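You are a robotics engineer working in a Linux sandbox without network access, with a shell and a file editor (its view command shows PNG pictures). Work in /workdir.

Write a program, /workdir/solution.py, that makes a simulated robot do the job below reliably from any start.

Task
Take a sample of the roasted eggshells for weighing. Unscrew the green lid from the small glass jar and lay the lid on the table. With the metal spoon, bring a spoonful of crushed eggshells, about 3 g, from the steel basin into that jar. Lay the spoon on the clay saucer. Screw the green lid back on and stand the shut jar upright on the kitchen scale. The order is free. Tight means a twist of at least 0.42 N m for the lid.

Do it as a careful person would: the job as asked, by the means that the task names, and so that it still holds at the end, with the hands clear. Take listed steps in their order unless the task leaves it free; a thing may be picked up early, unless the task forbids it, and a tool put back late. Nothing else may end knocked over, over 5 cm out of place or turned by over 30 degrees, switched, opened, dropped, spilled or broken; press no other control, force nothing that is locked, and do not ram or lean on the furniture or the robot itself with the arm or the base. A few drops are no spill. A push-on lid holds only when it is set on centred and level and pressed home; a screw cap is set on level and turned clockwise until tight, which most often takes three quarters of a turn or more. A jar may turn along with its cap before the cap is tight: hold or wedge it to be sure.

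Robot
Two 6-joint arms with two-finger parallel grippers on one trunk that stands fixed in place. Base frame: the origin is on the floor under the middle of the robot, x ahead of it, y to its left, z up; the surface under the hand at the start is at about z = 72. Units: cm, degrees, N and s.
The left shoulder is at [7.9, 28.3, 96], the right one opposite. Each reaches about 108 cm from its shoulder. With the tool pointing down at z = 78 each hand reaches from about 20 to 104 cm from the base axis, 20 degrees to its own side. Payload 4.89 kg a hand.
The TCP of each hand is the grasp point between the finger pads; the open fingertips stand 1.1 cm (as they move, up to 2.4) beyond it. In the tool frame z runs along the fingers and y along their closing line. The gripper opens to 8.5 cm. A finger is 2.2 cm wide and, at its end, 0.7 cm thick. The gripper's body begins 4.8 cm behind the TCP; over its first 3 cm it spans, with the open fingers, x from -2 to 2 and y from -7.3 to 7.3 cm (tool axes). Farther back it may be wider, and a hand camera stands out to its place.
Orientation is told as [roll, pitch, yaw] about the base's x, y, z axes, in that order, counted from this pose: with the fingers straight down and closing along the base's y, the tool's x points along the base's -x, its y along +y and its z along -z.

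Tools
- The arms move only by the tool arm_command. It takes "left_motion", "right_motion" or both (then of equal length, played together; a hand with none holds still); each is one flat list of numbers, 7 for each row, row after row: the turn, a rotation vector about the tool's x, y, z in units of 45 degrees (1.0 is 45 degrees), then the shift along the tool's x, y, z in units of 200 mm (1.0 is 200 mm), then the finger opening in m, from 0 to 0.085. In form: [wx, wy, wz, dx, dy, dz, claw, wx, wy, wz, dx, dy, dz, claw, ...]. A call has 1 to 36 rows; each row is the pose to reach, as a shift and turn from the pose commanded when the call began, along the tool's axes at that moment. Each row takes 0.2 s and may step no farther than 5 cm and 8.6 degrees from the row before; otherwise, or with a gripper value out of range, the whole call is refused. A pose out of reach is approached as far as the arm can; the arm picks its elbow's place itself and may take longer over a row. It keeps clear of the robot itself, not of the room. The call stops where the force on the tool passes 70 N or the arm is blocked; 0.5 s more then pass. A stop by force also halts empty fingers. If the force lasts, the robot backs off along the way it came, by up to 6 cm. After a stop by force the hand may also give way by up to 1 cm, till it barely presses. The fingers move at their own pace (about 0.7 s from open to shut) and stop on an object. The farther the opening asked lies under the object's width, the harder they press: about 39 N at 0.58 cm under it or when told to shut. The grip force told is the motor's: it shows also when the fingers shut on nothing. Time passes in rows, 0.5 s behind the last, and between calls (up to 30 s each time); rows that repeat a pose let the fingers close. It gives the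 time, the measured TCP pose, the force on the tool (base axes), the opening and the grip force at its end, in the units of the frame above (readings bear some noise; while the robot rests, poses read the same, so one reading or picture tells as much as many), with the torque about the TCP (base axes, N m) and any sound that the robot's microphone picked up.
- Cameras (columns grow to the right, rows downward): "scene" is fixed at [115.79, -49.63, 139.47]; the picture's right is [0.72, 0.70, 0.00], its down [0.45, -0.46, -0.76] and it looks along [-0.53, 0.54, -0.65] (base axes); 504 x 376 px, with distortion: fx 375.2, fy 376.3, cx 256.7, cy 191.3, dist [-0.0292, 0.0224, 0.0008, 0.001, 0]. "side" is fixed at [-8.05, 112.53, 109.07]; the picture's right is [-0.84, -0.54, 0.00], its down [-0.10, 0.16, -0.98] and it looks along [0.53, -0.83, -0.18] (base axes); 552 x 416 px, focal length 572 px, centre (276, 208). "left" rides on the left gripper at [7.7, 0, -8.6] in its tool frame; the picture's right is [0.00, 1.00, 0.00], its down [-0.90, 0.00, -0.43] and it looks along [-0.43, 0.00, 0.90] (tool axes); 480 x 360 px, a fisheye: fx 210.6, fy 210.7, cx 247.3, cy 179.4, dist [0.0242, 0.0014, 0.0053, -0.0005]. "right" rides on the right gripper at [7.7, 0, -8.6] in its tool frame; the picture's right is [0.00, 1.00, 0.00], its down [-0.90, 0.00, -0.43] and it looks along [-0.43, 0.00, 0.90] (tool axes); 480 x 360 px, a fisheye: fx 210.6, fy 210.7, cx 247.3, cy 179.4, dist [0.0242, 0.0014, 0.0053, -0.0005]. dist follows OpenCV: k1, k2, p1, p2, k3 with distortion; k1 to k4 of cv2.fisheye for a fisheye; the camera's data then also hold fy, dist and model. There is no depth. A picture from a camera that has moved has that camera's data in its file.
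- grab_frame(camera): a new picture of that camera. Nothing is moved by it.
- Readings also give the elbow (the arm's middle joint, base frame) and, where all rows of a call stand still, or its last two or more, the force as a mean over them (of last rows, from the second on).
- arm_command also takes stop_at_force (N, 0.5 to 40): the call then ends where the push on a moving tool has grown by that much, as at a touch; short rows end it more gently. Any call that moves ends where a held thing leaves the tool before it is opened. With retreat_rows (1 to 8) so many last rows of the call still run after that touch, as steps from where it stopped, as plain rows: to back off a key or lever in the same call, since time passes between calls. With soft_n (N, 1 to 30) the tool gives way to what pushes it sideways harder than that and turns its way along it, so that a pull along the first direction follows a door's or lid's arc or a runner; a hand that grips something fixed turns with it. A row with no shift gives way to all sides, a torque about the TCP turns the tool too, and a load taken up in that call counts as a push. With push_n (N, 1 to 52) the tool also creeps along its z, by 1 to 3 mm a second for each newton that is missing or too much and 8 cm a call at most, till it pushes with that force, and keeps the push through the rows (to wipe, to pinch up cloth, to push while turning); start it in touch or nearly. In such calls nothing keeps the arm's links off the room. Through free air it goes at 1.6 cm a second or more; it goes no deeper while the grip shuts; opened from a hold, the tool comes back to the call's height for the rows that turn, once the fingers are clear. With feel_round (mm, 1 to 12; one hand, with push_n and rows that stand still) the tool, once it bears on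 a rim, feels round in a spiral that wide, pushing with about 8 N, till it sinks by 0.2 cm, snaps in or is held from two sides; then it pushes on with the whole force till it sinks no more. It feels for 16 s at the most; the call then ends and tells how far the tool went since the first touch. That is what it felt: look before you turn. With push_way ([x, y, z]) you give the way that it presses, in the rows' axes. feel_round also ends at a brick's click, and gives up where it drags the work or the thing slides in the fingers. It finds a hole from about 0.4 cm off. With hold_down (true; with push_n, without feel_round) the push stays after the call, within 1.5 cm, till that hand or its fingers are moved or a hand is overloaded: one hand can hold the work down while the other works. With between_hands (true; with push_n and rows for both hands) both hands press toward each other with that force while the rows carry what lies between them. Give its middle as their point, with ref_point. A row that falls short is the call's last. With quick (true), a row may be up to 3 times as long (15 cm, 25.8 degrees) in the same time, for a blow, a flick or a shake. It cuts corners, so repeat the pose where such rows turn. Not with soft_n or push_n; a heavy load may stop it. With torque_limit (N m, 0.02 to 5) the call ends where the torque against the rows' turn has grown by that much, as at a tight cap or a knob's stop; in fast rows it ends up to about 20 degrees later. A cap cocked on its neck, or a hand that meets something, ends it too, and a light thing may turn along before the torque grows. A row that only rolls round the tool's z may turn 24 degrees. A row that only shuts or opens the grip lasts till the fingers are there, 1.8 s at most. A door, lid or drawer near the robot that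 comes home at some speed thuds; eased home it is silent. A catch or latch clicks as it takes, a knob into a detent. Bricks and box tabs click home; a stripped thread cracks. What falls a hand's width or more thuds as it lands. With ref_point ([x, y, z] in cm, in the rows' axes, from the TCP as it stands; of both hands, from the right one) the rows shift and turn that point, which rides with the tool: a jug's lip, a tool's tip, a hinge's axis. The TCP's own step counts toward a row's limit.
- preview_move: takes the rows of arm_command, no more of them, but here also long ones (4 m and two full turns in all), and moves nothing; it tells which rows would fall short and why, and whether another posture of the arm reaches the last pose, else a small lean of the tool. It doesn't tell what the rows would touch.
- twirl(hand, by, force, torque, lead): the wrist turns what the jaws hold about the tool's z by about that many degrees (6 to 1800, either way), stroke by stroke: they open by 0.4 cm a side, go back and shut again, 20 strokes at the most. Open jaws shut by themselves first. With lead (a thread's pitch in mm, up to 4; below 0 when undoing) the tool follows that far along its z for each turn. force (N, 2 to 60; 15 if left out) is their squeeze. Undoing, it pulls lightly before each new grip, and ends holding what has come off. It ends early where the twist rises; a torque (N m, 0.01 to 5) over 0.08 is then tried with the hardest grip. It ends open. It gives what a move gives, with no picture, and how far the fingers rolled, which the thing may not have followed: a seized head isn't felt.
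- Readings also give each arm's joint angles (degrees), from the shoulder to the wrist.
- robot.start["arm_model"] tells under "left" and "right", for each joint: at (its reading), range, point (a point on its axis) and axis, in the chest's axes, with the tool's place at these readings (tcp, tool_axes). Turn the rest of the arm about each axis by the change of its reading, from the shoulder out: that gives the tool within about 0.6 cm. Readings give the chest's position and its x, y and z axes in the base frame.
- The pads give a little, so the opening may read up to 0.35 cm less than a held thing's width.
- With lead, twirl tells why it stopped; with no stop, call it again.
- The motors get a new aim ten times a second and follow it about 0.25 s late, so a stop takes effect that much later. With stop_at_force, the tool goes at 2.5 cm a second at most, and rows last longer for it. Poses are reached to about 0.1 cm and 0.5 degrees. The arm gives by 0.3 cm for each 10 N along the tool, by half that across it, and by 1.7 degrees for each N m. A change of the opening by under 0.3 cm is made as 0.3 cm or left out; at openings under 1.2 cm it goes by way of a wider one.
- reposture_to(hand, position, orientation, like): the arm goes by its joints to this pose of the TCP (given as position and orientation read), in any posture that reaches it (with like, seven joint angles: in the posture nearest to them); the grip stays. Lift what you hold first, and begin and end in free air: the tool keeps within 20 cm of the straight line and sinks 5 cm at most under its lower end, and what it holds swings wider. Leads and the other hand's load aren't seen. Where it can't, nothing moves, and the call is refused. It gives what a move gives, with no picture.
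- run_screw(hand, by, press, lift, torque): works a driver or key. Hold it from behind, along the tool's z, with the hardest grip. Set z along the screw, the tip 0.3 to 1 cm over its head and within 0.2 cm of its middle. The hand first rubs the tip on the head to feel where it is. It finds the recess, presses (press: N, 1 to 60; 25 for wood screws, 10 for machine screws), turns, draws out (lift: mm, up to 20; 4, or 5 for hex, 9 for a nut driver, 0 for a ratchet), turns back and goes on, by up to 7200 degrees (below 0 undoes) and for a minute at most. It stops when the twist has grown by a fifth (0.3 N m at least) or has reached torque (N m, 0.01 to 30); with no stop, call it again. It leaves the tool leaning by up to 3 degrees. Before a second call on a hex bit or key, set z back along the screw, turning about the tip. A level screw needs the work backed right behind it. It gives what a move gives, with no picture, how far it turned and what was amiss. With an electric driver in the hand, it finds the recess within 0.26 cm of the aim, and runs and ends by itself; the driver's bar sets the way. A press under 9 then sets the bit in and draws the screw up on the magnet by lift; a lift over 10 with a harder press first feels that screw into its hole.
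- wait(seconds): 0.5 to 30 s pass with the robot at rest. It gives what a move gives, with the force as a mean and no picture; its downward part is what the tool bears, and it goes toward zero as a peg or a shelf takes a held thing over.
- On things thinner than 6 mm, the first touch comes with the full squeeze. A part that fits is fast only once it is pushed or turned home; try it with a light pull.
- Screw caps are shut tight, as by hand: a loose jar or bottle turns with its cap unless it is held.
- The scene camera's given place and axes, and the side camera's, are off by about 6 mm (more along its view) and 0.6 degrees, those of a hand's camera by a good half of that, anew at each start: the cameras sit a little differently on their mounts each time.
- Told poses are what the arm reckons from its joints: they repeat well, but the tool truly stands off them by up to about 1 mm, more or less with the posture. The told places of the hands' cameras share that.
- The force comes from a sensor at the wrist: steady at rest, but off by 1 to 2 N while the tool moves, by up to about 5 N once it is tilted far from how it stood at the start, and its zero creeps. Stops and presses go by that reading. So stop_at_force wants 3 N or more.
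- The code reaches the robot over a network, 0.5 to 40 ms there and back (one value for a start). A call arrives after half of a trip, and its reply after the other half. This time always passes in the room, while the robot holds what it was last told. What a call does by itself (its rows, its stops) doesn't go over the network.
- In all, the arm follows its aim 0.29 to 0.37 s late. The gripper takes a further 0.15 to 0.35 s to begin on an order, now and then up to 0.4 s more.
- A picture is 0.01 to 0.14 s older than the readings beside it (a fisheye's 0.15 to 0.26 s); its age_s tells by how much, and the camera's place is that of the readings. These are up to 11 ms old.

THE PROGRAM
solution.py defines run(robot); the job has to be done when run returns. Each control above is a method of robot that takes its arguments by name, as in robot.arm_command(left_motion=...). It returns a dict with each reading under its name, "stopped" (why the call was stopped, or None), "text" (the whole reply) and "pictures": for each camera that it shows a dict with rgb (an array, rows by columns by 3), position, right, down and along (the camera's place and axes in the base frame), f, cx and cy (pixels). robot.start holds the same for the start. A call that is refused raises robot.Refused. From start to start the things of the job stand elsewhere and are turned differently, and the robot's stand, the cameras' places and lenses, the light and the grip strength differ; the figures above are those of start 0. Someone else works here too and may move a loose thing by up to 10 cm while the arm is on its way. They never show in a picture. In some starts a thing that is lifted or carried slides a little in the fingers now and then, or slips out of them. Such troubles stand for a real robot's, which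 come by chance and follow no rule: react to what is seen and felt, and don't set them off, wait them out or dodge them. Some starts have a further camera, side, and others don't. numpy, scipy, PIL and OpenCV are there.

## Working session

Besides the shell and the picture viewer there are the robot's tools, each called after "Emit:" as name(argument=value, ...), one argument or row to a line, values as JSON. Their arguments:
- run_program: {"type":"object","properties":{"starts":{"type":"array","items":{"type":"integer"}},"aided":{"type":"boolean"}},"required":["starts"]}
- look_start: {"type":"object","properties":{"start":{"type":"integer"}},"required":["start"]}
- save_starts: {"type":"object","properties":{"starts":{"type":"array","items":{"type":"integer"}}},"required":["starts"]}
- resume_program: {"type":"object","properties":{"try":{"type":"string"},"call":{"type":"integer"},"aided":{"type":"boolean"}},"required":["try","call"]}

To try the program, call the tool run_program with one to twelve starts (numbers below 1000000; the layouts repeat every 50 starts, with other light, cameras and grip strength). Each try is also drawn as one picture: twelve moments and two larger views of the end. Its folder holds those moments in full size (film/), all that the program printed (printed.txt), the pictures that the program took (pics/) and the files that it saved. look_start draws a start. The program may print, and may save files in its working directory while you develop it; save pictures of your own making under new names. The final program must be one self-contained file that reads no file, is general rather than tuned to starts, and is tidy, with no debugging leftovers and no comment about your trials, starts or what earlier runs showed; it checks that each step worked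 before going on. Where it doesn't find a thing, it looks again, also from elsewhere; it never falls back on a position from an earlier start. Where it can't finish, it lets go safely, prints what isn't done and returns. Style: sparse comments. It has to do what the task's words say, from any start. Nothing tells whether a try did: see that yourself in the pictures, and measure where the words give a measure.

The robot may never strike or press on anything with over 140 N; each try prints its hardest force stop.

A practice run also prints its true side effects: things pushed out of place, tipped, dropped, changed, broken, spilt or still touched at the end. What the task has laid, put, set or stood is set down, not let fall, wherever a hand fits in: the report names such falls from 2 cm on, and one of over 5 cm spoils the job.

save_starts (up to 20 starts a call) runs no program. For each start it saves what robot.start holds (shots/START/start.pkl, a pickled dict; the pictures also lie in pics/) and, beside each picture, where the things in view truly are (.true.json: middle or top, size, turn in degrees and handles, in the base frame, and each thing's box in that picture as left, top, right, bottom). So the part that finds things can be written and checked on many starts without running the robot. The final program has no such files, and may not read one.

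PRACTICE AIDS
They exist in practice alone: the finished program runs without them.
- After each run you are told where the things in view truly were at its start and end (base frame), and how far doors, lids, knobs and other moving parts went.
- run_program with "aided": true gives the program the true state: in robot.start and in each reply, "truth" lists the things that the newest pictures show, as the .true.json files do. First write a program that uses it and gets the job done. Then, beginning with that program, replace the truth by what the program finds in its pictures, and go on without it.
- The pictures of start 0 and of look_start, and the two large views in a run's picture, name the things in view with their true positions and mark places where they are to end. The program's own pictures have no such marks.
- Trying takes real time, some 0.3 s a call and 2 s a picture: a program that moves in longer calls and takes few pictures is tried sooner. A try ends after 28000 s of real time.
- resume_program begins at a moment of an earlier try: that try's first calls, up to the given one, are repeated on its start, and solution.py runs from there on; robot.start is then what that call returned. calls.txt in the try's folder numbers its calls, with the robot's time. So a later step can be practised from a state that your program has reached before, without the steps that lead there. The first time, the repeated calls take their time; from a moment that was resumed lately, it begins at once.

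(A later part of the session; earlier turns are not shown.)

Emit:
run_program(
  starts=[80,83,89,105,151,158,159,164,175,207,215,268],
)

```text
start 80: the program ran to its end; ended at 918 s after 640 calls; force stops 0; side effects: none; picture: runs/026_start80/film.png
truly, at the start (base frame, cm): sample jar middle [41.1, -2.2, 77.4], turned 151.0 degrees; spoon middle [37.7, 19.8, 72.9], turned -88.0 degrees; steel basin middle [80.0, 25.0, 77.3], turned -90.0 degrees; plant saucer middle [37.6, -26.7, 73.4], turned 170.0 degrees; kitchen scale pan top [73.3, -31.5, 73.8], turned -88.0 degrees; lid middle [41.1, -2.2, 82.4], turned 151.0 degrees; lid middle [96.5, -35.0, 88.4], turned -105.0 degrees; kitchen scale tare button middle [63.1, -37.3, 73.9], slid to -0.0 (shut 0.0, open 0.2); kitchen scale middle [71.5, -31.5, 72.9], turned -88.0 degrees; blue canister cap middle [80.8, 2.6, 90.7], turned -87.0 degrees; hand scoop middle [71.5, -48.5, 74.1], turned -4.0 degrees; small batch jar middle [96.5, -35.0, 80.4], turned -105.0 degrees; measuring jug middle [70.0, -65.0, 79.2], turned -110.0 degrees; plastic canister middle [81.2, -5.0, 81.9], turned -87.0 degrees; wooden spoon middle [95.0, -47.0, 72.8], turned 0.0 degrees; funnel middle [92.1, 28.6, 84.3], turned -115.0 degrees
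truly, at the end (base frame, cm): sample jar middle [73.5, -32.0, 79.2], turned 149.0 degrees; spoon middle [34.7, -25.6, 74.6], turned -19.0 degrees; steel basin middle [80.0, 25.0, 77.3], turned -90.0 degrees; plant saucer middle [37.6, -26.7, 73.4], turned 170.0 degrees; kitchen scale pan top [73.3, -31.5, 73.8], turned -88.0 degrees; lid middle [73.5, -32.0, 84.2], turned -25.0 degrees; kitchen scale tare button middle [63.1, -37.3, 73.9], slid to -0.0 (shut 0.0, open 0.2); kitchen scale middle [71.5, -31.5, 72.9], turned -88.0 degrees; hand scoop middle [71.5, -48.5, 74.1], turned -4.0 degrees; plastic canister middle [81.2, -5.0, 81.9], turned -87.0 degrees; lid middle [96.5, -35.0, 88.4], turned -105.0 degrees; small batch jar middle [96.5, -35.0, 80.4], turned -105.0 degrees; measuring jug middle [70.0, -65.0, 79.2], turned -110.0 degrees; blue canister cap middle [80.8, 2.6, 90.7], turned -87.0 degrees; wooden spoon middle [95.0, -47.0, 72.8], turned 0.0 degrees; funnel middle [91.6, 28.5, 83.8], turned -104.0 degrees
truly, parts that move: kitchen scale tare button slides from 0 (shut) to 2 (open) mm: -0 at the start, -0 to -0 on the way, -0 at the end
Trying to spoon the sample into the jar: HACK.
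Trying to spoon the sample into the jar: HACK.
Trying to spoon the sample into the jar: HACK.
Trying to spoon the sample into the jar: HACK.
Trying to spoon the sample into the jar: HACK.
Trying to spoon the sample into the jar: HACK.
Trying to spoon the sample into the jar: HACK.
Trying to spoon the sample into the jar: the spoon has turned in the fingers.
Trying to lay the spoon on the saucer: the left arm stopped: stopped in row 8 (left hand): the held thing left the tool; the commanded pose is now the measured one.
Trying to lay the spoon on the saucer: the left arm stopped: stopped in row 12 (left hand): the held thing left the tool; the commanded pose is now the measured one.
Done.

start 83: the program ran to its end; ended at 662 s after 492 calls; force stops 0; side effects: none; picture: runs/026_start83/film.png
truly, at the start (base frame, cm): sample jar middle [60.4, -2.1, 77.4], turned 6.0 degrees; spoon middle [42.7, 39.7, 72.9], turned -117.0 degrees; steel basin middle [80.0, 30.0, 77.3], turned -90.0 degrees; plant saucer middle [40.4, -34.8, 73.4], turned -1.0 degrees; kitchen scale pan top [73.3, -26.5, 73.8], turned -88.0 degrees; kitchen scale tare button middle [63.1, -32.3, 73.9], slid to -0.0 (shut 0.0, open 0.2); kitchen scale middle [71.5, -26.5, 72.9], turned -88.0 degrees; lid middle [60.4, -2.1, 82.4], turned 6.0 degrees; blue canister cap middle [80.8, 7.6, 90.7], turned -87.0 degrees; hand scoop middle [71.5, -43.5, 74.1], turned -4.0 degrees; measuring jug middle [70.0, -60.0, 79.2], turned -110.0 degrees; plastic canister middle [81.2, 0.0, 81.9], turned -87.0 degrees; lid middle [96.5, -30.0, 88.4], turned -105.0 degrees
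truly, at the end (base frame, cm): sample jar middle [73.1, -26.7, 79.2], turned 9.0 degrees; spoon middle [37.5, -33.0, 74.6], turned -36.0 degrees; steel basin middle [80.0, 30.0, 77.3], turned -90.0 degrees; plant saucer middle [40.4, -34.8, 73.4], turned -1.0 degrees; kitchen scale pan top [73.3, -26.5, 73.8], turned -88.0 degrees; lid middle [73.1, -26.7, 84.2], turned -162.0 degrees; kitchen scale tare button middle [63.1, -32.3, 73.9], slid to -0.0 (shut 0.0, open 0.2); kitchen scale middle [71.5, -26.5, 72.9], turned -88.0 degrees; hand scoop middle [71.5, -43.5, 74.1], turned -4.0 degrees; plastic canister middle [81.2, 0.0, 81.9], turned -87.0 degrees; lid middle [96.5, -30.0, 88.4], turned -105.0 degrees; blue canister cap middle [80.8, 7.6, 90.7], turned -87.0 degrees; small batch jar middle [96.5, -30.0, 80.4], turned -105.0 degrees; measuring jug middle [70.0, -60.0, 79.2], turned -110.0 degrees; wooden spoon middle [95.0, -42.0, 72.8], turned 0.0 degrees
truly, parts that move: kitchen scale tare button slides from 0 (shut) to 2 (open) mm: -0 at the start, -0 to -0 on the way, -0 at the end
Trying to spoon the sample into the jar: HACK.
Trying to spoon the sample into the jar: HACK.
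Trying to spoon the sample into the jar: HACK.
Trying to spoon the sample into the jar: HACK.
Trying to spoon the sample into the jar: HACK.
Trying to spoon the sample into the jar: HACK.
Trying to spoon the sample into the jar: HACK.
Done.

start 89: the program ran to its end; ended at 625 s after 420 calls; force stops 0; side effects: none; picture: runs/026_start89/film.png
truly, at the start (base frame, cm): sample jar middle [43.5, 3.1, 77.4], turned 101.0 degrees; spoon middle [38.1, 39.1, 72.9], turned -107.0 degrees; steel basin middle [80.0, 35.0, 77.3], turned -90.0 degrees; plant saucer middle [42.0, -34.4, 73.4], turned 126.0 degrees; kitchen scale pan top [73.3, -21.5, 73.8], turned -88.0 degrees; kitchen scale tare button middle [63.1, -27.3, 73.9], slid to -0.0 (shut 0.0, open 0.2); hand scoop middle [71.5, -38.5, 74.1], turned -4.0 degrees; kitchen scale middle [71.5, -21.5, 72.9], turned -88.0 degrees; measuring jug middle [70.0, -55.0, 79.2], turned -110.0 degrees; lid middle [96.5, -25.0, 88.4], turned -105.0 degrees; blue canister cap middle [80.8, 12.6, 90.7], turned -87.0 degrees; lid middle [43.5, 3.1, 82.4], turned 101.0 degrees; small batch jar middle [96.5, -25.0, 80.4], turned -105.0 degrees; plastic canister middle [81.2, 5.0, 81.9], turned -87.0 degrees
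truly, at the end (base frame, cm): sample jar middle [72.5, -21.6, 79.2], turned 100.0 degrees; spoon middle [39.5, -32.7, 74.6], turned -35.0 degrees; steel basin middle [80.0, 35.0, 77.3], turned -90.0 degrees; plant saucer middle [42.0, -34.4, 73.4], turned 126.0 degrees; kitchen scale pan top [73.3, -21.5, 73.8], turned -88.0 degrees; lid middle [72.5, -21.6, 84.2], turned -121.0 degrees; kitchen scale tare button middle [63.1, -27.3, 73.9], slid to -0.0 (shut 0.0, open 0.2); kitchen scale middle [71.5, -21.5, 72.9], turned -88.0 degrees; hand scoop middle [71.5, -38.5, 74.1], turned -4.0 degrees; plastic canister middle [81.2, 5.0, 81.9], turned -87.0 degrees; blue canister cap middle [80.8, 12.6, 90.7], turned -87.0 degrees; lid middle [96.5, -25.0, 88.4], turned -105.0 degrees; small batch jar middle [96.5, -25.0, 80.4], turned -105.0 degrees; measuring jug middle [70.0, -55.0, 79.2], turned -110.0 degrees; wooden spoon middle [95.0, -37.0, 72.8], turned 0.0 degrees
truly, parts that move: kitchen scale tare button slides from 0 (shut) to 2 (open) mm: -0 at the start, -0 to -0 on the way, -0 at the end
Trying to spoon the sample into the jar: no spoonful of the right size was got.
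Done.

start 105: the program ran to its end; ended at 469 s after 336 calls; force stops 0; side effects: none; picture: runs/026_start105/film.png
truly, at the start (base frame, cm): sample jar middle [59.4, 13.4, 77.4], turned 149.0 degrees; spoon middle [53.6, 50.5, 72.9], turned -75.0 degrees; steel basin middle [85.0, 30.0, 77.3], turned -90.0 degrees; plant saucer middle [51.4, -37.6, 73.4], turned 18.0 degrees; kitchen scale pan top [78.3, -26.5, 73.8], turned -88.0 degrees; lid middle [59.4, 13.4, 82.4], turned 149.0 degrees; kitchen scale tare button middle [68.1, -32.3, 73.9], slid to -0.0 (shut 0.0, open 0.2); kitchen scale middle [76.5, -26.5, 72.9], turned -88.0 degrees; plastic canister middle [86.2, 0.0, 81.9], turned -87.0 degrees; blue canister cap middle [85.8, 7.6, 90.7], turned -87.0 degrees; hand scoop middle [76.5, -43.5, 74.1], turned -4.0 degrees
truly, at the end (base frame, cm): sample jar middle [78.0, -25.9, 79.2], turned 149.0 degrees; spoon middle [48.2, -36.4, 74.6], turned -16.0 degrees; steel basin middle [85.0, 30.0, 77.3], turned -90.0 degrees; plant saucer middle [51.4, -37.6, 73.4], turned 18.0 degrees; kitchen scale pan top [78.3, -26.5, 73.8], turned -88.0 degrees; lid middle [78.0, -25.9, 84.2], turned -71.0 degrees; kitchen scale tare button middle [68.1, -32.3, 73.9], slid to -0.0 (shut 0.0, open 0.2); kitchen scale middle [76.5, -26.5, 72.9], turned -88.0 degrees; hand scoop middle [76.5, -43.5, 74.1], turned -4.0 degrees; plastic canister middle [86.2, 0.0, 81.9], turned -87.0 degrees; lid middle [101.5, -30.0, 88.4], turned -105.0 degrees; small batch jar middle [101.5, -30.0, 80.4], turned -105.0 degrees; measuring jug middle [75.0, -60.0, 79.2], turned -110.0 degrees; blue canister cap middle [85.8, 7.6, 90.7], turned -87.0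 degrees; wooden spoon middle [100.0, -42.0, 72.8], turned 0.0 degrees
truly, parts that move: kitchen scale tare button slides from 0 (shut) to 2 (open) mm: -0 at the start, -0 to -0 on the way, -0 at the end
Done.

start 151: the program ran to its end; ended at 491 s after 362 calls; force stops 0; side effects: none; picture: runs/026_start151/film.png
truly, at the start (base frame, cm): sample jar middle [53.8, -6.6, 77.4], turned -48.0 degrees; spoon middle [33.3, 8.2, 72.9], turned -3.0 degrees; steel basin middle [75.0, 25.0, 77.3], turned -90.0 degrees; plant saucer middle [34.1, -15.8, 73.4], turned 95.0 degrees; kitchen scale pan top [68.3, -31.5, 73.8], turned -88.0 degrees; blue canister cap middle [75.8, 2.6, 90.7], turned -87.0 degrees; lid middle [91.5, -35.0, 88.4], turned -105.0 degrees; kitchen scale middle [66.5, -31.5, 72.9], turned -88.0 degrees; kitchen scale tare button middle [58.1, -37.3, 73.9], slid to -0.0 (shut 0.0, open 0.2); lid middle [53.8, -6.6, 82.4], turned -48.0 degrees; hand scoop middle [66.5, -48.5, 74.1], turned -4.0 degrees; small batch jar middle [91.5, -35.0, 80.4], turned -105.0 degrees; funnel middle [87.1, 28.6, 84.3], turned -115.0 degrees; plastic canister middle [76.2, -5.0, 81.9], turned -87.0 degrees; measuring jug middle [65.0, -65.0, 79.2], turned -110.0 degrees; wooden spoon middle [90.0, -47.0, 72.8], turned 0.0 degrees
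truly, at the end (base frame, cm): sample jar middle [68.3, -31.3, 79.2], turned -47.0 degrees; spoon middle [30.9, -14.9, 74.6], turned -19.0 degrees; steel basin middle [75.0, 25.0, 77.3], turned -90.0 degrees; plant saucer middle [34.1, -15.8, 73.4], turned 95.0 degrees; kitchen scale pan top [68.3, -31.5, 73.8], turned -88.0 degrees; lid middle [68.3, -31.3, 84.2], turned 92.0 degrees; kitchen scale tare button middle [58.1, -37.3, 73.9], slid to -0.0 (shut 0.0, open 0.2); kitchen scale middle [66.5, -31.5, 72.9], turned -88.0 degrees; hand scoop middle [66.5, -48.5, 74.1], turned -4.0 degrees; plastic canister middle [76.2, -5.0, 81.9], turned -87.0 degrees; blue canister cap middle [75.8, 2.6, 90.7], turned -87.0 degrees; lid middle [91.5, -35.0, 88.4], turned -105.0 degrees; small batch jar middle [91.5, -35.0, 80.4], turned -105.0 degrees; measuring jug middle [65.0, -65.0, 79.2], turned -110.0 degrees; funnel middle [86.8, 28.5, 83.9], turned -108.0 degrees; wooden spoon middle [90.0, -47.0, 72.8], turned 0.0 degrees
truly, parts that move: kitchen scale tare button slides from 0 (shut) to 2 (open) mm: -0 at the start, -0 to -0 on the way, -0 at the end
Done.

start 158: the program ran to its end; ended at 578 s after 434 calls; force stops 0; side effects: none; picture: runs/026_start158/film.png
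truly, at the start (base frame, cm): sample jar middle [31.1, 6.3, 77.4], turned -130.0 degrees; spoon middle [41.3, 23.5, 72.9], turned 83.0 degrees; steel basin middle [75.0, 35.0, 77.3], turned -90.0 degrees; plant saucer middle [36.1, -33.1, 73.4], turned -133.0 degrees; kitchen scale pan top [68.3, -21.5, 73.8], turned -88.0 degrees; lid middle [91.5, -25.0, 88.4], turned -105.0 degrees; hand scoop middle [66.5, -38.5, 74.1], turned -4.0 degrees; kitchen scale tare button middle [58.1, -27.3, 73.9], slid to -0.0 (shut 0.0, open 0.2); kitchen scale middle [66.5, -21.5, 72.9], turned -88.0 degrees; blue canister cap middle [75.8, 12.6, 90.7], turned -87.0 degrees; small batch jar middle [91.5, -25.0, 80.4], turned -105.0 degrees; measuring jug middle [65.0, -55.0, 79.2], turned -110.0 degrees; funnel middle [87.1, 38.6, 84.3], turned -115.0 degrees; wooden spoon middle [90.0, -37.0, 72.8], turned 0.0 degrees; big vinegar bottle middle [78.1, 64.3, 91.3], turned -46.0 degrees; green bowl middle [88.5, -52.5, 75.1], turned -90.0 degrees
truly, at the end (base frame, cm): sample jar middle [67.9, -21.4, 79.2], turned -131.0 degrees; spoon middle [38.2, -30.3, 74.6], turned -127.0 degrees; steel basin middle [75.0, 35.0, 77.3], turned -90.0 degrees; plant saucer middle [36.1, -33.1, 73.4], turned -133.0 degrees; kitchen scale pan top [68.3, -21.5, 73.8], turned -88.0 degrees; lid middle [67.9, -21.4, 84.2], turned 21.0 degrees; kitchen scale tare button middle [58.1, -27.3, 73.9], slid to -0.0 (shut 0.0, open 0.2); kitchen scale middle [66.5, -21.5, 72.9], turned -88.0 degrees; hand scoop middle [66.5, -38.5, 74.1], turned -4.0 degrees; blue canister cap middle [75.8, 12.6, 90.7], turned -87.0 degrees; plastic canister middle [76.2, 5.0, 81.9], turned -87.0 degrees; lid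 middle [91.5, -25.0, 88.4], turned -105.0 degrees; small batch jar middle [91.5, -25.0, 80.4], turned -105.0 degrees; measuring jug middle [65.0, -55.0, 79.2], turned -110.0 degrees; wooden spoon middle [90.0, -37.0, 72.8], turned 0.0 degrees; funnel middle [86.8, 38.5, 83.9], turned -108.0 degrees
truly, parts that move: kitchen scale tare button slides from 0 (shut) to 2 (open) mm: -0 at the start, -0 to -0 on the way, -0 at the end
Trying to spoon the sample into the jar: the left arm stopped: stopped in row 3 (left hand): the held thing left the tool; the commanded pose is now the measured one.
Trying to spoon the sample into the jar: the left arm stopped: stopped in row 5 (left hand): the held thing left the tool; the commanded pose is now the measured one.
Trying to spoon the sample into the jar: the left arm stopped: stopped in row 15 (left hand): the held thing left the tool; the commanded pose is now the measured one.
Done.

start 159: the program ran to its end; ended at 815 s after 574 calls; force stops 0; side effects: none; picture: runs/026_start159/film.png
truly, at the start (base frame, cm): sample jar middle [58.9, 19.7, 77.4], turned 4.0 degrees; spoon middle [46.2, 28.3, 72.9], turned -78.0 degrees; steel basin middle [85.0, 25.0, 77.3], turned -90.0 degrees; plant saucer middle [51.2, -24.1, 73.4], turned 122.0 degrees; kitchen scale pan top [78.3, -31.5, 73.8], turned -88.0 degrees; lid middle [58.9, 19.7, 82.4], turned 4.0 degrees; kitchen scale tare button middle [68.1, -37.3, 73.9], slid to -0.0 (shut 0.0, open 0.2); kitchen scale middle [76.5, -31.5, 72.9], turned -88.0 degrees; plastic canister middle [86.2, -5.0, 81.9], turned -87.0 degrees; blue canister cap middle [85.8, 2.6, 90.7], turned -87.0 degrees; big vinegar bottle middle [88.1, 54.3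, 91.3], turned -46.0 degrees; white bottle cap middle [88.1, 54.3, 109.9], turned -46.0 degrees; funnel middle [97.1, 28.6, 84.3], turned -115.0 degrees; hand scoop middle [76.5, -48.5, 74.1], turned -4.0 degrees
truly, at the end (base frame, cm): sample jar middle [77.6, -31.7, 79.2], turned 4.0 degrees; spoon middle [48.1, -23.3, 74.6], turned -12.0 degrees; steel basin middle [85.0, 25.0, 77.3], turned -90.0 degrees; plant saucer middle [51.2, -24.1, 73.4], turned 122.0 degrees; kitchen scale pan top [78.3, -31.5, 73.8], turned -88.0 degrees; lid middle [77.6, -31.7, 84.2], turned 147.0 degrees; kitchen scale tare button middle [68.1, -37.3, 73.9], slid to -0.0 (shut 0.0, open 0.2); kitchen scale middle [76.5, -31.5, 72.9], turned -88.0 degrees; hand scoop middle [76.5, -48.5, 74.1], turned -4.0 degrees; plastic canister middle [86.2, -5.0, 81.9], turned -87.0 degrees; lid middle [101.5, -35.0, 88.4], turned -105.0 degrees; small batch jar middle [101.5, -35.0, 80.4], turned -105.0 degrees; measuring jug middle [75.0, -65.0, 79.2], turned -110.0 degrees; blue canister cap middle [85.8, 2.6, 90.7], turned -87.0 degrees; wooden spoon middle [100.0, -47.0, 72.8], turned 0.0 degrees
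truly, parts that move: kitchen scale tare button slides from 0 (shut) to 2 (open) mm: -0 at the start, -0 to -0 on the way, -0 at the end
Trying to steady the jar: the left arm stopped: stopped in row 5 (left hand): the held thing left the tool; the commanded pose is now the measured one.
Trying to steady the jar: the left arm stopped: stopped in row 5 (left hand): the held thing left the tool; the commanded pose is now the measured one.
Trying to spoon the sample into the jar: the spoon has turned in the fingers.
Freeing the hands: the left arm stopped: it fell short.
Trying to lay the spoon on the saucer: the left arm stopped: stopped in row 21 (left hand): the held thing left the tool; the commanded pose is now the measured one.
Done.

start 164: the program ran to its end; ended at 693 s after 460 calls; force stops 1, the hardest at 70 N; side effects: none; picture: runs/026_start164/film.png
truly, at the start (base frame, cm): sample jar middle [55.3, -1.5, 77.4], turned 131.0 degrees; spoon middle [32.3, 3.9, 72.9], turned -88.0 degrees; steel basin middle [75.0, 25.0, 77.3], turned -90.0 degrees; plant saucer middle [33.4, -17.2, 73.4], turned 18.0 degrees; kitchen scale pan top [68.3, -31.5, 73.8], turned -88.0 degrees; blue canister cap middle [75.8, 2.6, 90.7], turned -87.0 degrees; funnel middle [87.1, 28.6, 84.3], turned -115.0 degrees; kitchen scale middle [66.5, -31.5, 72.9], turned -88.0 degrees; lid middle [55.3, -1.5, 82.4], turned 131.0 degrees; kitchen scale tare button middle [58.1, -37.3, 73.9], slid to -0.0 (shut 0.0, open 0.2); plastic canister middle [76.2, -5.0, 81.9], turned -87.0 degrees; white bottle cap middle [78.1, 54.3, 109.9], turned -46.0 degrees; lid middle [91.5, -35.0, 88.4], turned -105.0 degrees; big vinegar bottle middle [78.1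, 54.3, 91.3], turned -46.0 degrees; hand scoop middle [66.5, -48.5, 74.1], turned -4.0 degrees; small batch jar middle [91.5, -35.0, 80.4], turned -105.0 degrees
truly, at the end (base frame, cm): sample jar middle [68.3, -31.4, 79.2], turned 133.0 degrees; spoon middle [30.4, -16.1, 74.6], turned -20.0 degrees; steel basin middle [75.0, 25.0, 77.3], turned -90.0 degrees; plant saucer middle [33.4, -17.2, 73.4], turned 18.0 degrees; kitchen scale pan top [68.3, -31.5, 73.8], turned -88.0 degrees; lid middle [68.3, -31.4, 84.2], turned -84.0 degrees; kitchen scale tare button middle [58.1, -37.3, 73.9], slid to -0.0 (shut 0.0, open 0.2); kitchen scale middle [66.5, -31.5, 72.9], turned -88.0 degrees; hand scoop middle [66.5, -48.5, 74.1], turned -4.0 degrees; plastic canister middle [76.2, -5.0, 81.9], turned -87.0 degrees; blue canister cap middle [75.8, 2.6, 90.7], turned -87.0 degrees; lid middle [91.5, -35.0, 88.4], turned -105.0 degrees; small batch jar middle [91.5, -35.0, 80.4], turned -105.0 degrees; measuring jug middle [65.0, -65.0, 79.2], turned -110.0 degrees; funnel middle [86.5, 28.5, 83.7], turned -102.0 degrees; wooden spoon middle [90.0, -47.0, 72.8], turned 0.0 degrees
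truly, parts that move: kitchen scale tare button slides from 0 (shut) to 2 (open) mm: -0 at the start, -0 to -0 on the way, -0 at the end
Trying to spoon the sample into the jar: the spoon has turned in the fingers.
Done.

start 175: the program ran to its end; ended at 520 s after 366 calls; force stops 0; side effects: none; picture: runs/026_start175/film.png
truly, at the start (base frame, cm): sample jar middle [37.0, -4.8, 77.4], turned 137.0 degrees; spoon middle [37.6, 37.1, 72.9], turned -142.0 degrees; steel basin middle [80.0, 30.0, 77.3], turned -90.0 degrees; plant saucer middle [56.2, -6.4, 73.4], turned -160.0 degrees; kitchen scale pan top [73.3, -26.5, 73.8], turned -88.0 degrees; blue canister cap middle [80.8, 7.6, 90.7], turned -87.0 degrees; lid middle [37.0, -4.8, 82.4], turned 137.0 degrees; funnel middle [92.1, 33.6, 84.3], turned -115.0 degrees; kitchen scale tare button middle [63.1, -32.3, 73.9], slid to -0.0 (shut 0.0, open 0.2); white bottle cap middle [83.1, 59.3, 109.9], turned -46.0 degrees; kitchen scale middle [71.5, -26.5, 72.9], turned -88.0 degrees; big vinegar bottle middle [83.1, 59.3, 91.3], turned -46.0 degrees; plastic canister middle [81.2, 0.0, 81.9], turned -87.0 degrees; hand scoop middle [71.5, -43.5, 74.1], turned -4.0 degrees
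truly, at the end (base frame, cm): sample jar middle [73.1, -26.2, 79.2], turned 140.0 degrees; spoon middle [53.1, -6.7, 74.6], turned 1.0 degrees; steel basin middle [80.0, 30.0, 77.3], turned -90.0 degrees; plant saucer middle [56.2, -6.4, 73.4], turned -160.0 degrees; kitchen scale pan top [73.3, -26.5, 73.8], turned -88.0 degrees; lid middle [73.1, -26.2, 84.2], turned -80.0 degrees; kitchen scale tare button middle [63.1, -32.3, 73.9], slid to -0.0 (shut 0.0, open 0.2); kitchen scale middle [71.5, -26.5, 72.9], turned -88.0 degrees; hand scoop middle [71.5, -43.5, 74.1], turned -4.0 degrees; plastic canister middle [81.2, 0.0, 81.9], turned -87.0 degrees; lid middle [96.5, -30.0, 88.4], turned -105.0 degrees; blue canister cap middle [80.8, 7.6, 90.7], turned -87.0 degrees; small batch jar middle [96.5, -30.0, 80.4], turned -105.0 degrees; measuring jug middle [70.0, -60.0, 79.2], turned -110.0 degrees; wooden spoon middle [95.0, -42.0, 72.8], turned 0.0 degrees
truly, parts that move: kitchen scale tare button slides from 0 (shut) to 2 (open) mm: -0 at the start, -0 to -0 on the way, -0 at the end
Trying to spoon the sample into the jar: the left arm stopped: stopped in row 3 (left hand): the held thing left the tool; the commanded pose is now the measured one.
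Done.

start 207: the program ran to its end; ended at 496 s after 346 calls; force stops 0; side effects: none; picture: runs/026_start207/film.png
truly, at the start (base frame, cm): sample jar middle [54.2, 19.9, 77.4], turned -46.0 degrees; spoon middle [34.6, 12.0, 72.9], turned -81.0 degrees; steel basin middle [80.0, 30.0, 77.3], turned -90.0 degrees; plant saucer middle [47.5, -32.4, 73.4], turned -132.0 degrees; kitchen scale pan top [73.3, -26.5, 73.8], turned -88.0 degrees; funnel middle [92.1, 33.6, 84.3], turned -115.0 degrees; white bottle cap middle [83.1, 59.3, 109.9], turned -46.0 degrees; kitchen scale middle [71.5, -26.5, 72.9], turned -88.0 degrees; kitchen scale tare button middle [63.1, -32.3, 73.9], slid to -0.0 (shut 0.0, open 0.2); lid middle [96.5, -30.0, 88.4], turned -105.0 degrees; lid middle [54.2, 19.9, 82.4], turned -46.0 degrees; big vinegar bottle middle [83.1, 59.3, 91.3], turned -46.0 degrees; blue canister cap middle [80.8, 7.6, 90.7], turned -87.0 degrees; hand scoop middle [71.5, -43.5, 74.1], turned -4.0 degrees; plastic canister middle [81.2, 0.0, 81.9], turned -87.0 degrees; small batch jar middle [96.5, -30.0, 80.4], turned -105.0 degrees
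truly, at the end (base frame, cm): sample jar middle [73.2, -26.6, 79.2], turned -46.0 degrees; spoon middle [44.3, -31.5, 74.6], turned -16.0 degrees; steel basin middle [80.0, 30.0, 77.3], turned -90.0 degrees; plant saucer middle [47.5, -32.4, 73.4], turned -132.0 degrees; kitchen scale pan top [73.3, -26.5, 73.8], turned -88.0 degrees; lid middle [73.2, -26.6, 84.2], turned 102.0 degrees; kitchen scale tare button middle [63.1, -32.3, 73.9], slid to -0.0 (shut 0.0, open 0.2); kitchen scale middle [71.5, -26.5, 72.9], turned -88.0 degrees; hand scoop middle [71.5, -43.5, 74.1], turned -4.0 degrees; plastic canister middle [81.2, 0.0, 81.9], turned -87.0 degrees; lid middle [96.5, -30.0, 88.4], turned -105.0 degrees; blue canister cap middle [80.8, 7.6, 90.7], turned -87.0 degrees; small batch jar middle [96.5, -30.0, 80.4], turned -105.0 degrees; measuring jug middle [70.0, -60.0, 79.2], turned -110.0 degrees; wooden spoon middle [95.0, -42.0, 72.8], turned 0.0 degrees
truly, parts that move: kitchen scale tare button slides from 0 (shut) to 2 (open) mm: -0 at the start, -0 to -0 on the way, -0 at the end
Done.

start 215: the program ran to its end; ended at 593 s after 414 calls; force stops 0; side effects: none; picture: runs/026_start215/film.png
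truly, at the start (base frame, cm): sample jar middle [51.6, 21.5, 77.4], turned -82.0 degrees; spoon middle [44.8, 1.3, 72.9], turned -131.0 degrees; steel basin middle [80.0, 25.0, 77.3], turned -90.0 degrees; plant saucer middle [38.3, -21.6, 73.4], turned 44.0 degrees; kitchen scale pan top [73.3, -31.5, 73.8], turned -88.0 degrees; lid middle [51.6, 21.5, 82.4], turned -82.0 degrees; blue canister cap middle [80.8, 2.6, 90.7], turned -87.0 degrees; kitchen scale middle [71.5, -31.5, 72.9], turned -88.0 degrees; kitchen scale tare button middle [63.1, -37.3, 73.9], slid to -0.0 (shut 0.0, open 0.2); lid middle [96.5, -35.0, 88.4], turned -105.0 degrees; funnel middle [92.1, 28.6, 84.3], turned -115.0 degrees; plastic canister middle [81.2, -5.0, 81.9], turned -87.0 degrees; hand scoop middle [71.5, -48.5, 74.1], turned -4.0 degrees; white bottle cap middle [83.1, 54.3, 109.9], turned -46.0 degrees; small batch jar middle [96.5, -35.0, 80.4], turned -105.0 degrees; big vinegar bottle middle [83.1, 54.3, 91.3], turned -46.0 degrees
truly, at the end (base frame, cm): sample jar middle [73.1, -32.1, 79.2], turned -76.0 degrees; spoon middle [35.5, -20.2, 74.6], turned -18.0 degrees; steel basin middle [80.0, 25.0, 77.3], turned -90.0 degrees; plant saucer middle [38.3, -21.6, 73.4], turned 44.0 degrees; kitchen scale pan top [73.3, -31.5, 73.8], turned -88.0 degrees; lid middle [73.1, -32.1, 84.2], turned 57.0 degrees; kitchen scale tare button middle [63.1, -37.3, 73.9], slid to -0.0 (shut 0.0, open 0.2); kitchen scale middle [71.5, -31.5, 72.9], turned -88.0 degrees; hand scoop middle [71.5, -48.5, 74.1], turned -4.0 degrees; plastic canister middle [81.2, -5.0, 81.9], turned -87.0 degrees; lid middle [96.5, -35.0, 88.4], turned -105.0 degrees; small batch jar middle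 [96.5, -35.0, 80.4], turned -105.0 degrees; measuring jug middle [70.0, -65.0, 79.2], turned -110.0 degrees; blue canister cap middle [80.8, 2.6, 90.7], turned -87.0 degrees; wooden spoon middle [95.0, -47.0, 72.8], turned 0.0 degrees; funnel middle [91.6, 28.5, 83.7], turned -103.0 degrees
truly, parts that move: kitchen scale tare button slides from 0 (shut) to 2 (open) mm: -0 at the start, -0 to -0 on the way, -0 at the end
Done.

start 268: the program ran to its end; ended at 620 s after 445 calls; force stops 0; side effects: none; picture: runs/026_start268/film.png
truly, at the start (base frame, cm): sample jar middle [55.3, 19.7, 77.4], turned 87.0 degrees; spoon middle [35.1, 6.8, 72.9], turned 55.0 degrees; steel basin middle [80.0, 25.0, 77.3], turned -90.0 degrees; plant saucer middle [40.8, -41.2, 73.4], turned 62.0 degrees; kitchen scale pan top [73.3, -31.5, 73.8], turned -88.0 degrees; kitchen scale tare button middle [63.1, -37.3, 73.9], slid to -0.0 (shut 0.0, open 0.2); kitchen scale middle [71.5, -31.5, 72.9], turned -88.0 degrees; lid middle [55.3, 19.7, 82.4], turned 87.0 degrees; hand scoop middle [71.5, -48.5, 74.1], turned -4.0 degrees; lid middle [96.5, -35.0, 88.4], turned -105.0 degrees; white bottle cap middle [83.1, 54.3, 109.9], turned -46.0 degrees; blue canister cap middle [80.8, 2.6, 90.7], turned -87.0 degrees; plastic canister middle [81.2, -5.0, 81.9], turned -87.0 degrees; funnel middle [92.1, 28.6, 84.3], turned -115.0 degrees; small batch jar middle [96.5, -35.0, 80.4], turned -105.0 degrees; big vinegar bottle middle [83.1, 54.3, 91.3], turned -46.0 degrees
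truly, at the end (base frame, cm): sample jar middle [73.0, -31.2, 79.2], turned 88.0 degrees; spoon middle [42.7, -38.7, 74.6], turned -128.0 degrees; steel basin middle [80.0, 25.0, 77.3], turned -90.0 degrees; plant saucer middle [40.8, -41.2, 73.4], turned 62.0 degrees; kitchen scale pan top [73.3, -31.5, 73.8], turned -88.0 degrees; lid middle [73.0, -31.2, 84.2], turned -128.0 degrees; kitchen scale tare button middle [63.1, -37.3, 73.9], slid to -0.0 (shut 0.0, open 0.2); kitchen scale middle [71.5, -31.5, 72.9], turned -88.0 degrees; hand scoop middle [71.5, -48.5, 74.1], turned -4.0 degrees; plastic canister middle [81.2, -5.0, 81.9], turned -87.0 degrees; lid middle [96.5, -35.0, 88.4], turned -105.0 degrees; small batch jar middle [96.5, -35.0, 80.4], turned -105.0 degrees; measuring jug middle [70.0, -65.0, 79.2], turned -110.0 degrees; blue canister cap middle [80.8, 2.6, 90.7], turned -87.0 degrees; wooden spoon middle [95.0, -47.0, 72.8], turned 0.0 degrees; funnel middle [91.6, 28.5, 83.7], turned -103.0 degrees
truly, parts that move: kitchen scale tare button slides from 0 (shut) to 2 (open) mm: -0 at the start, -0 to -0 on the way, -0 at the end
Trying to spoon the sample into the jar: the spoon has turned in the fingers.
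Trying to lay the spoon on the saucer: the left arm stopped: it fell short.
Done.
```

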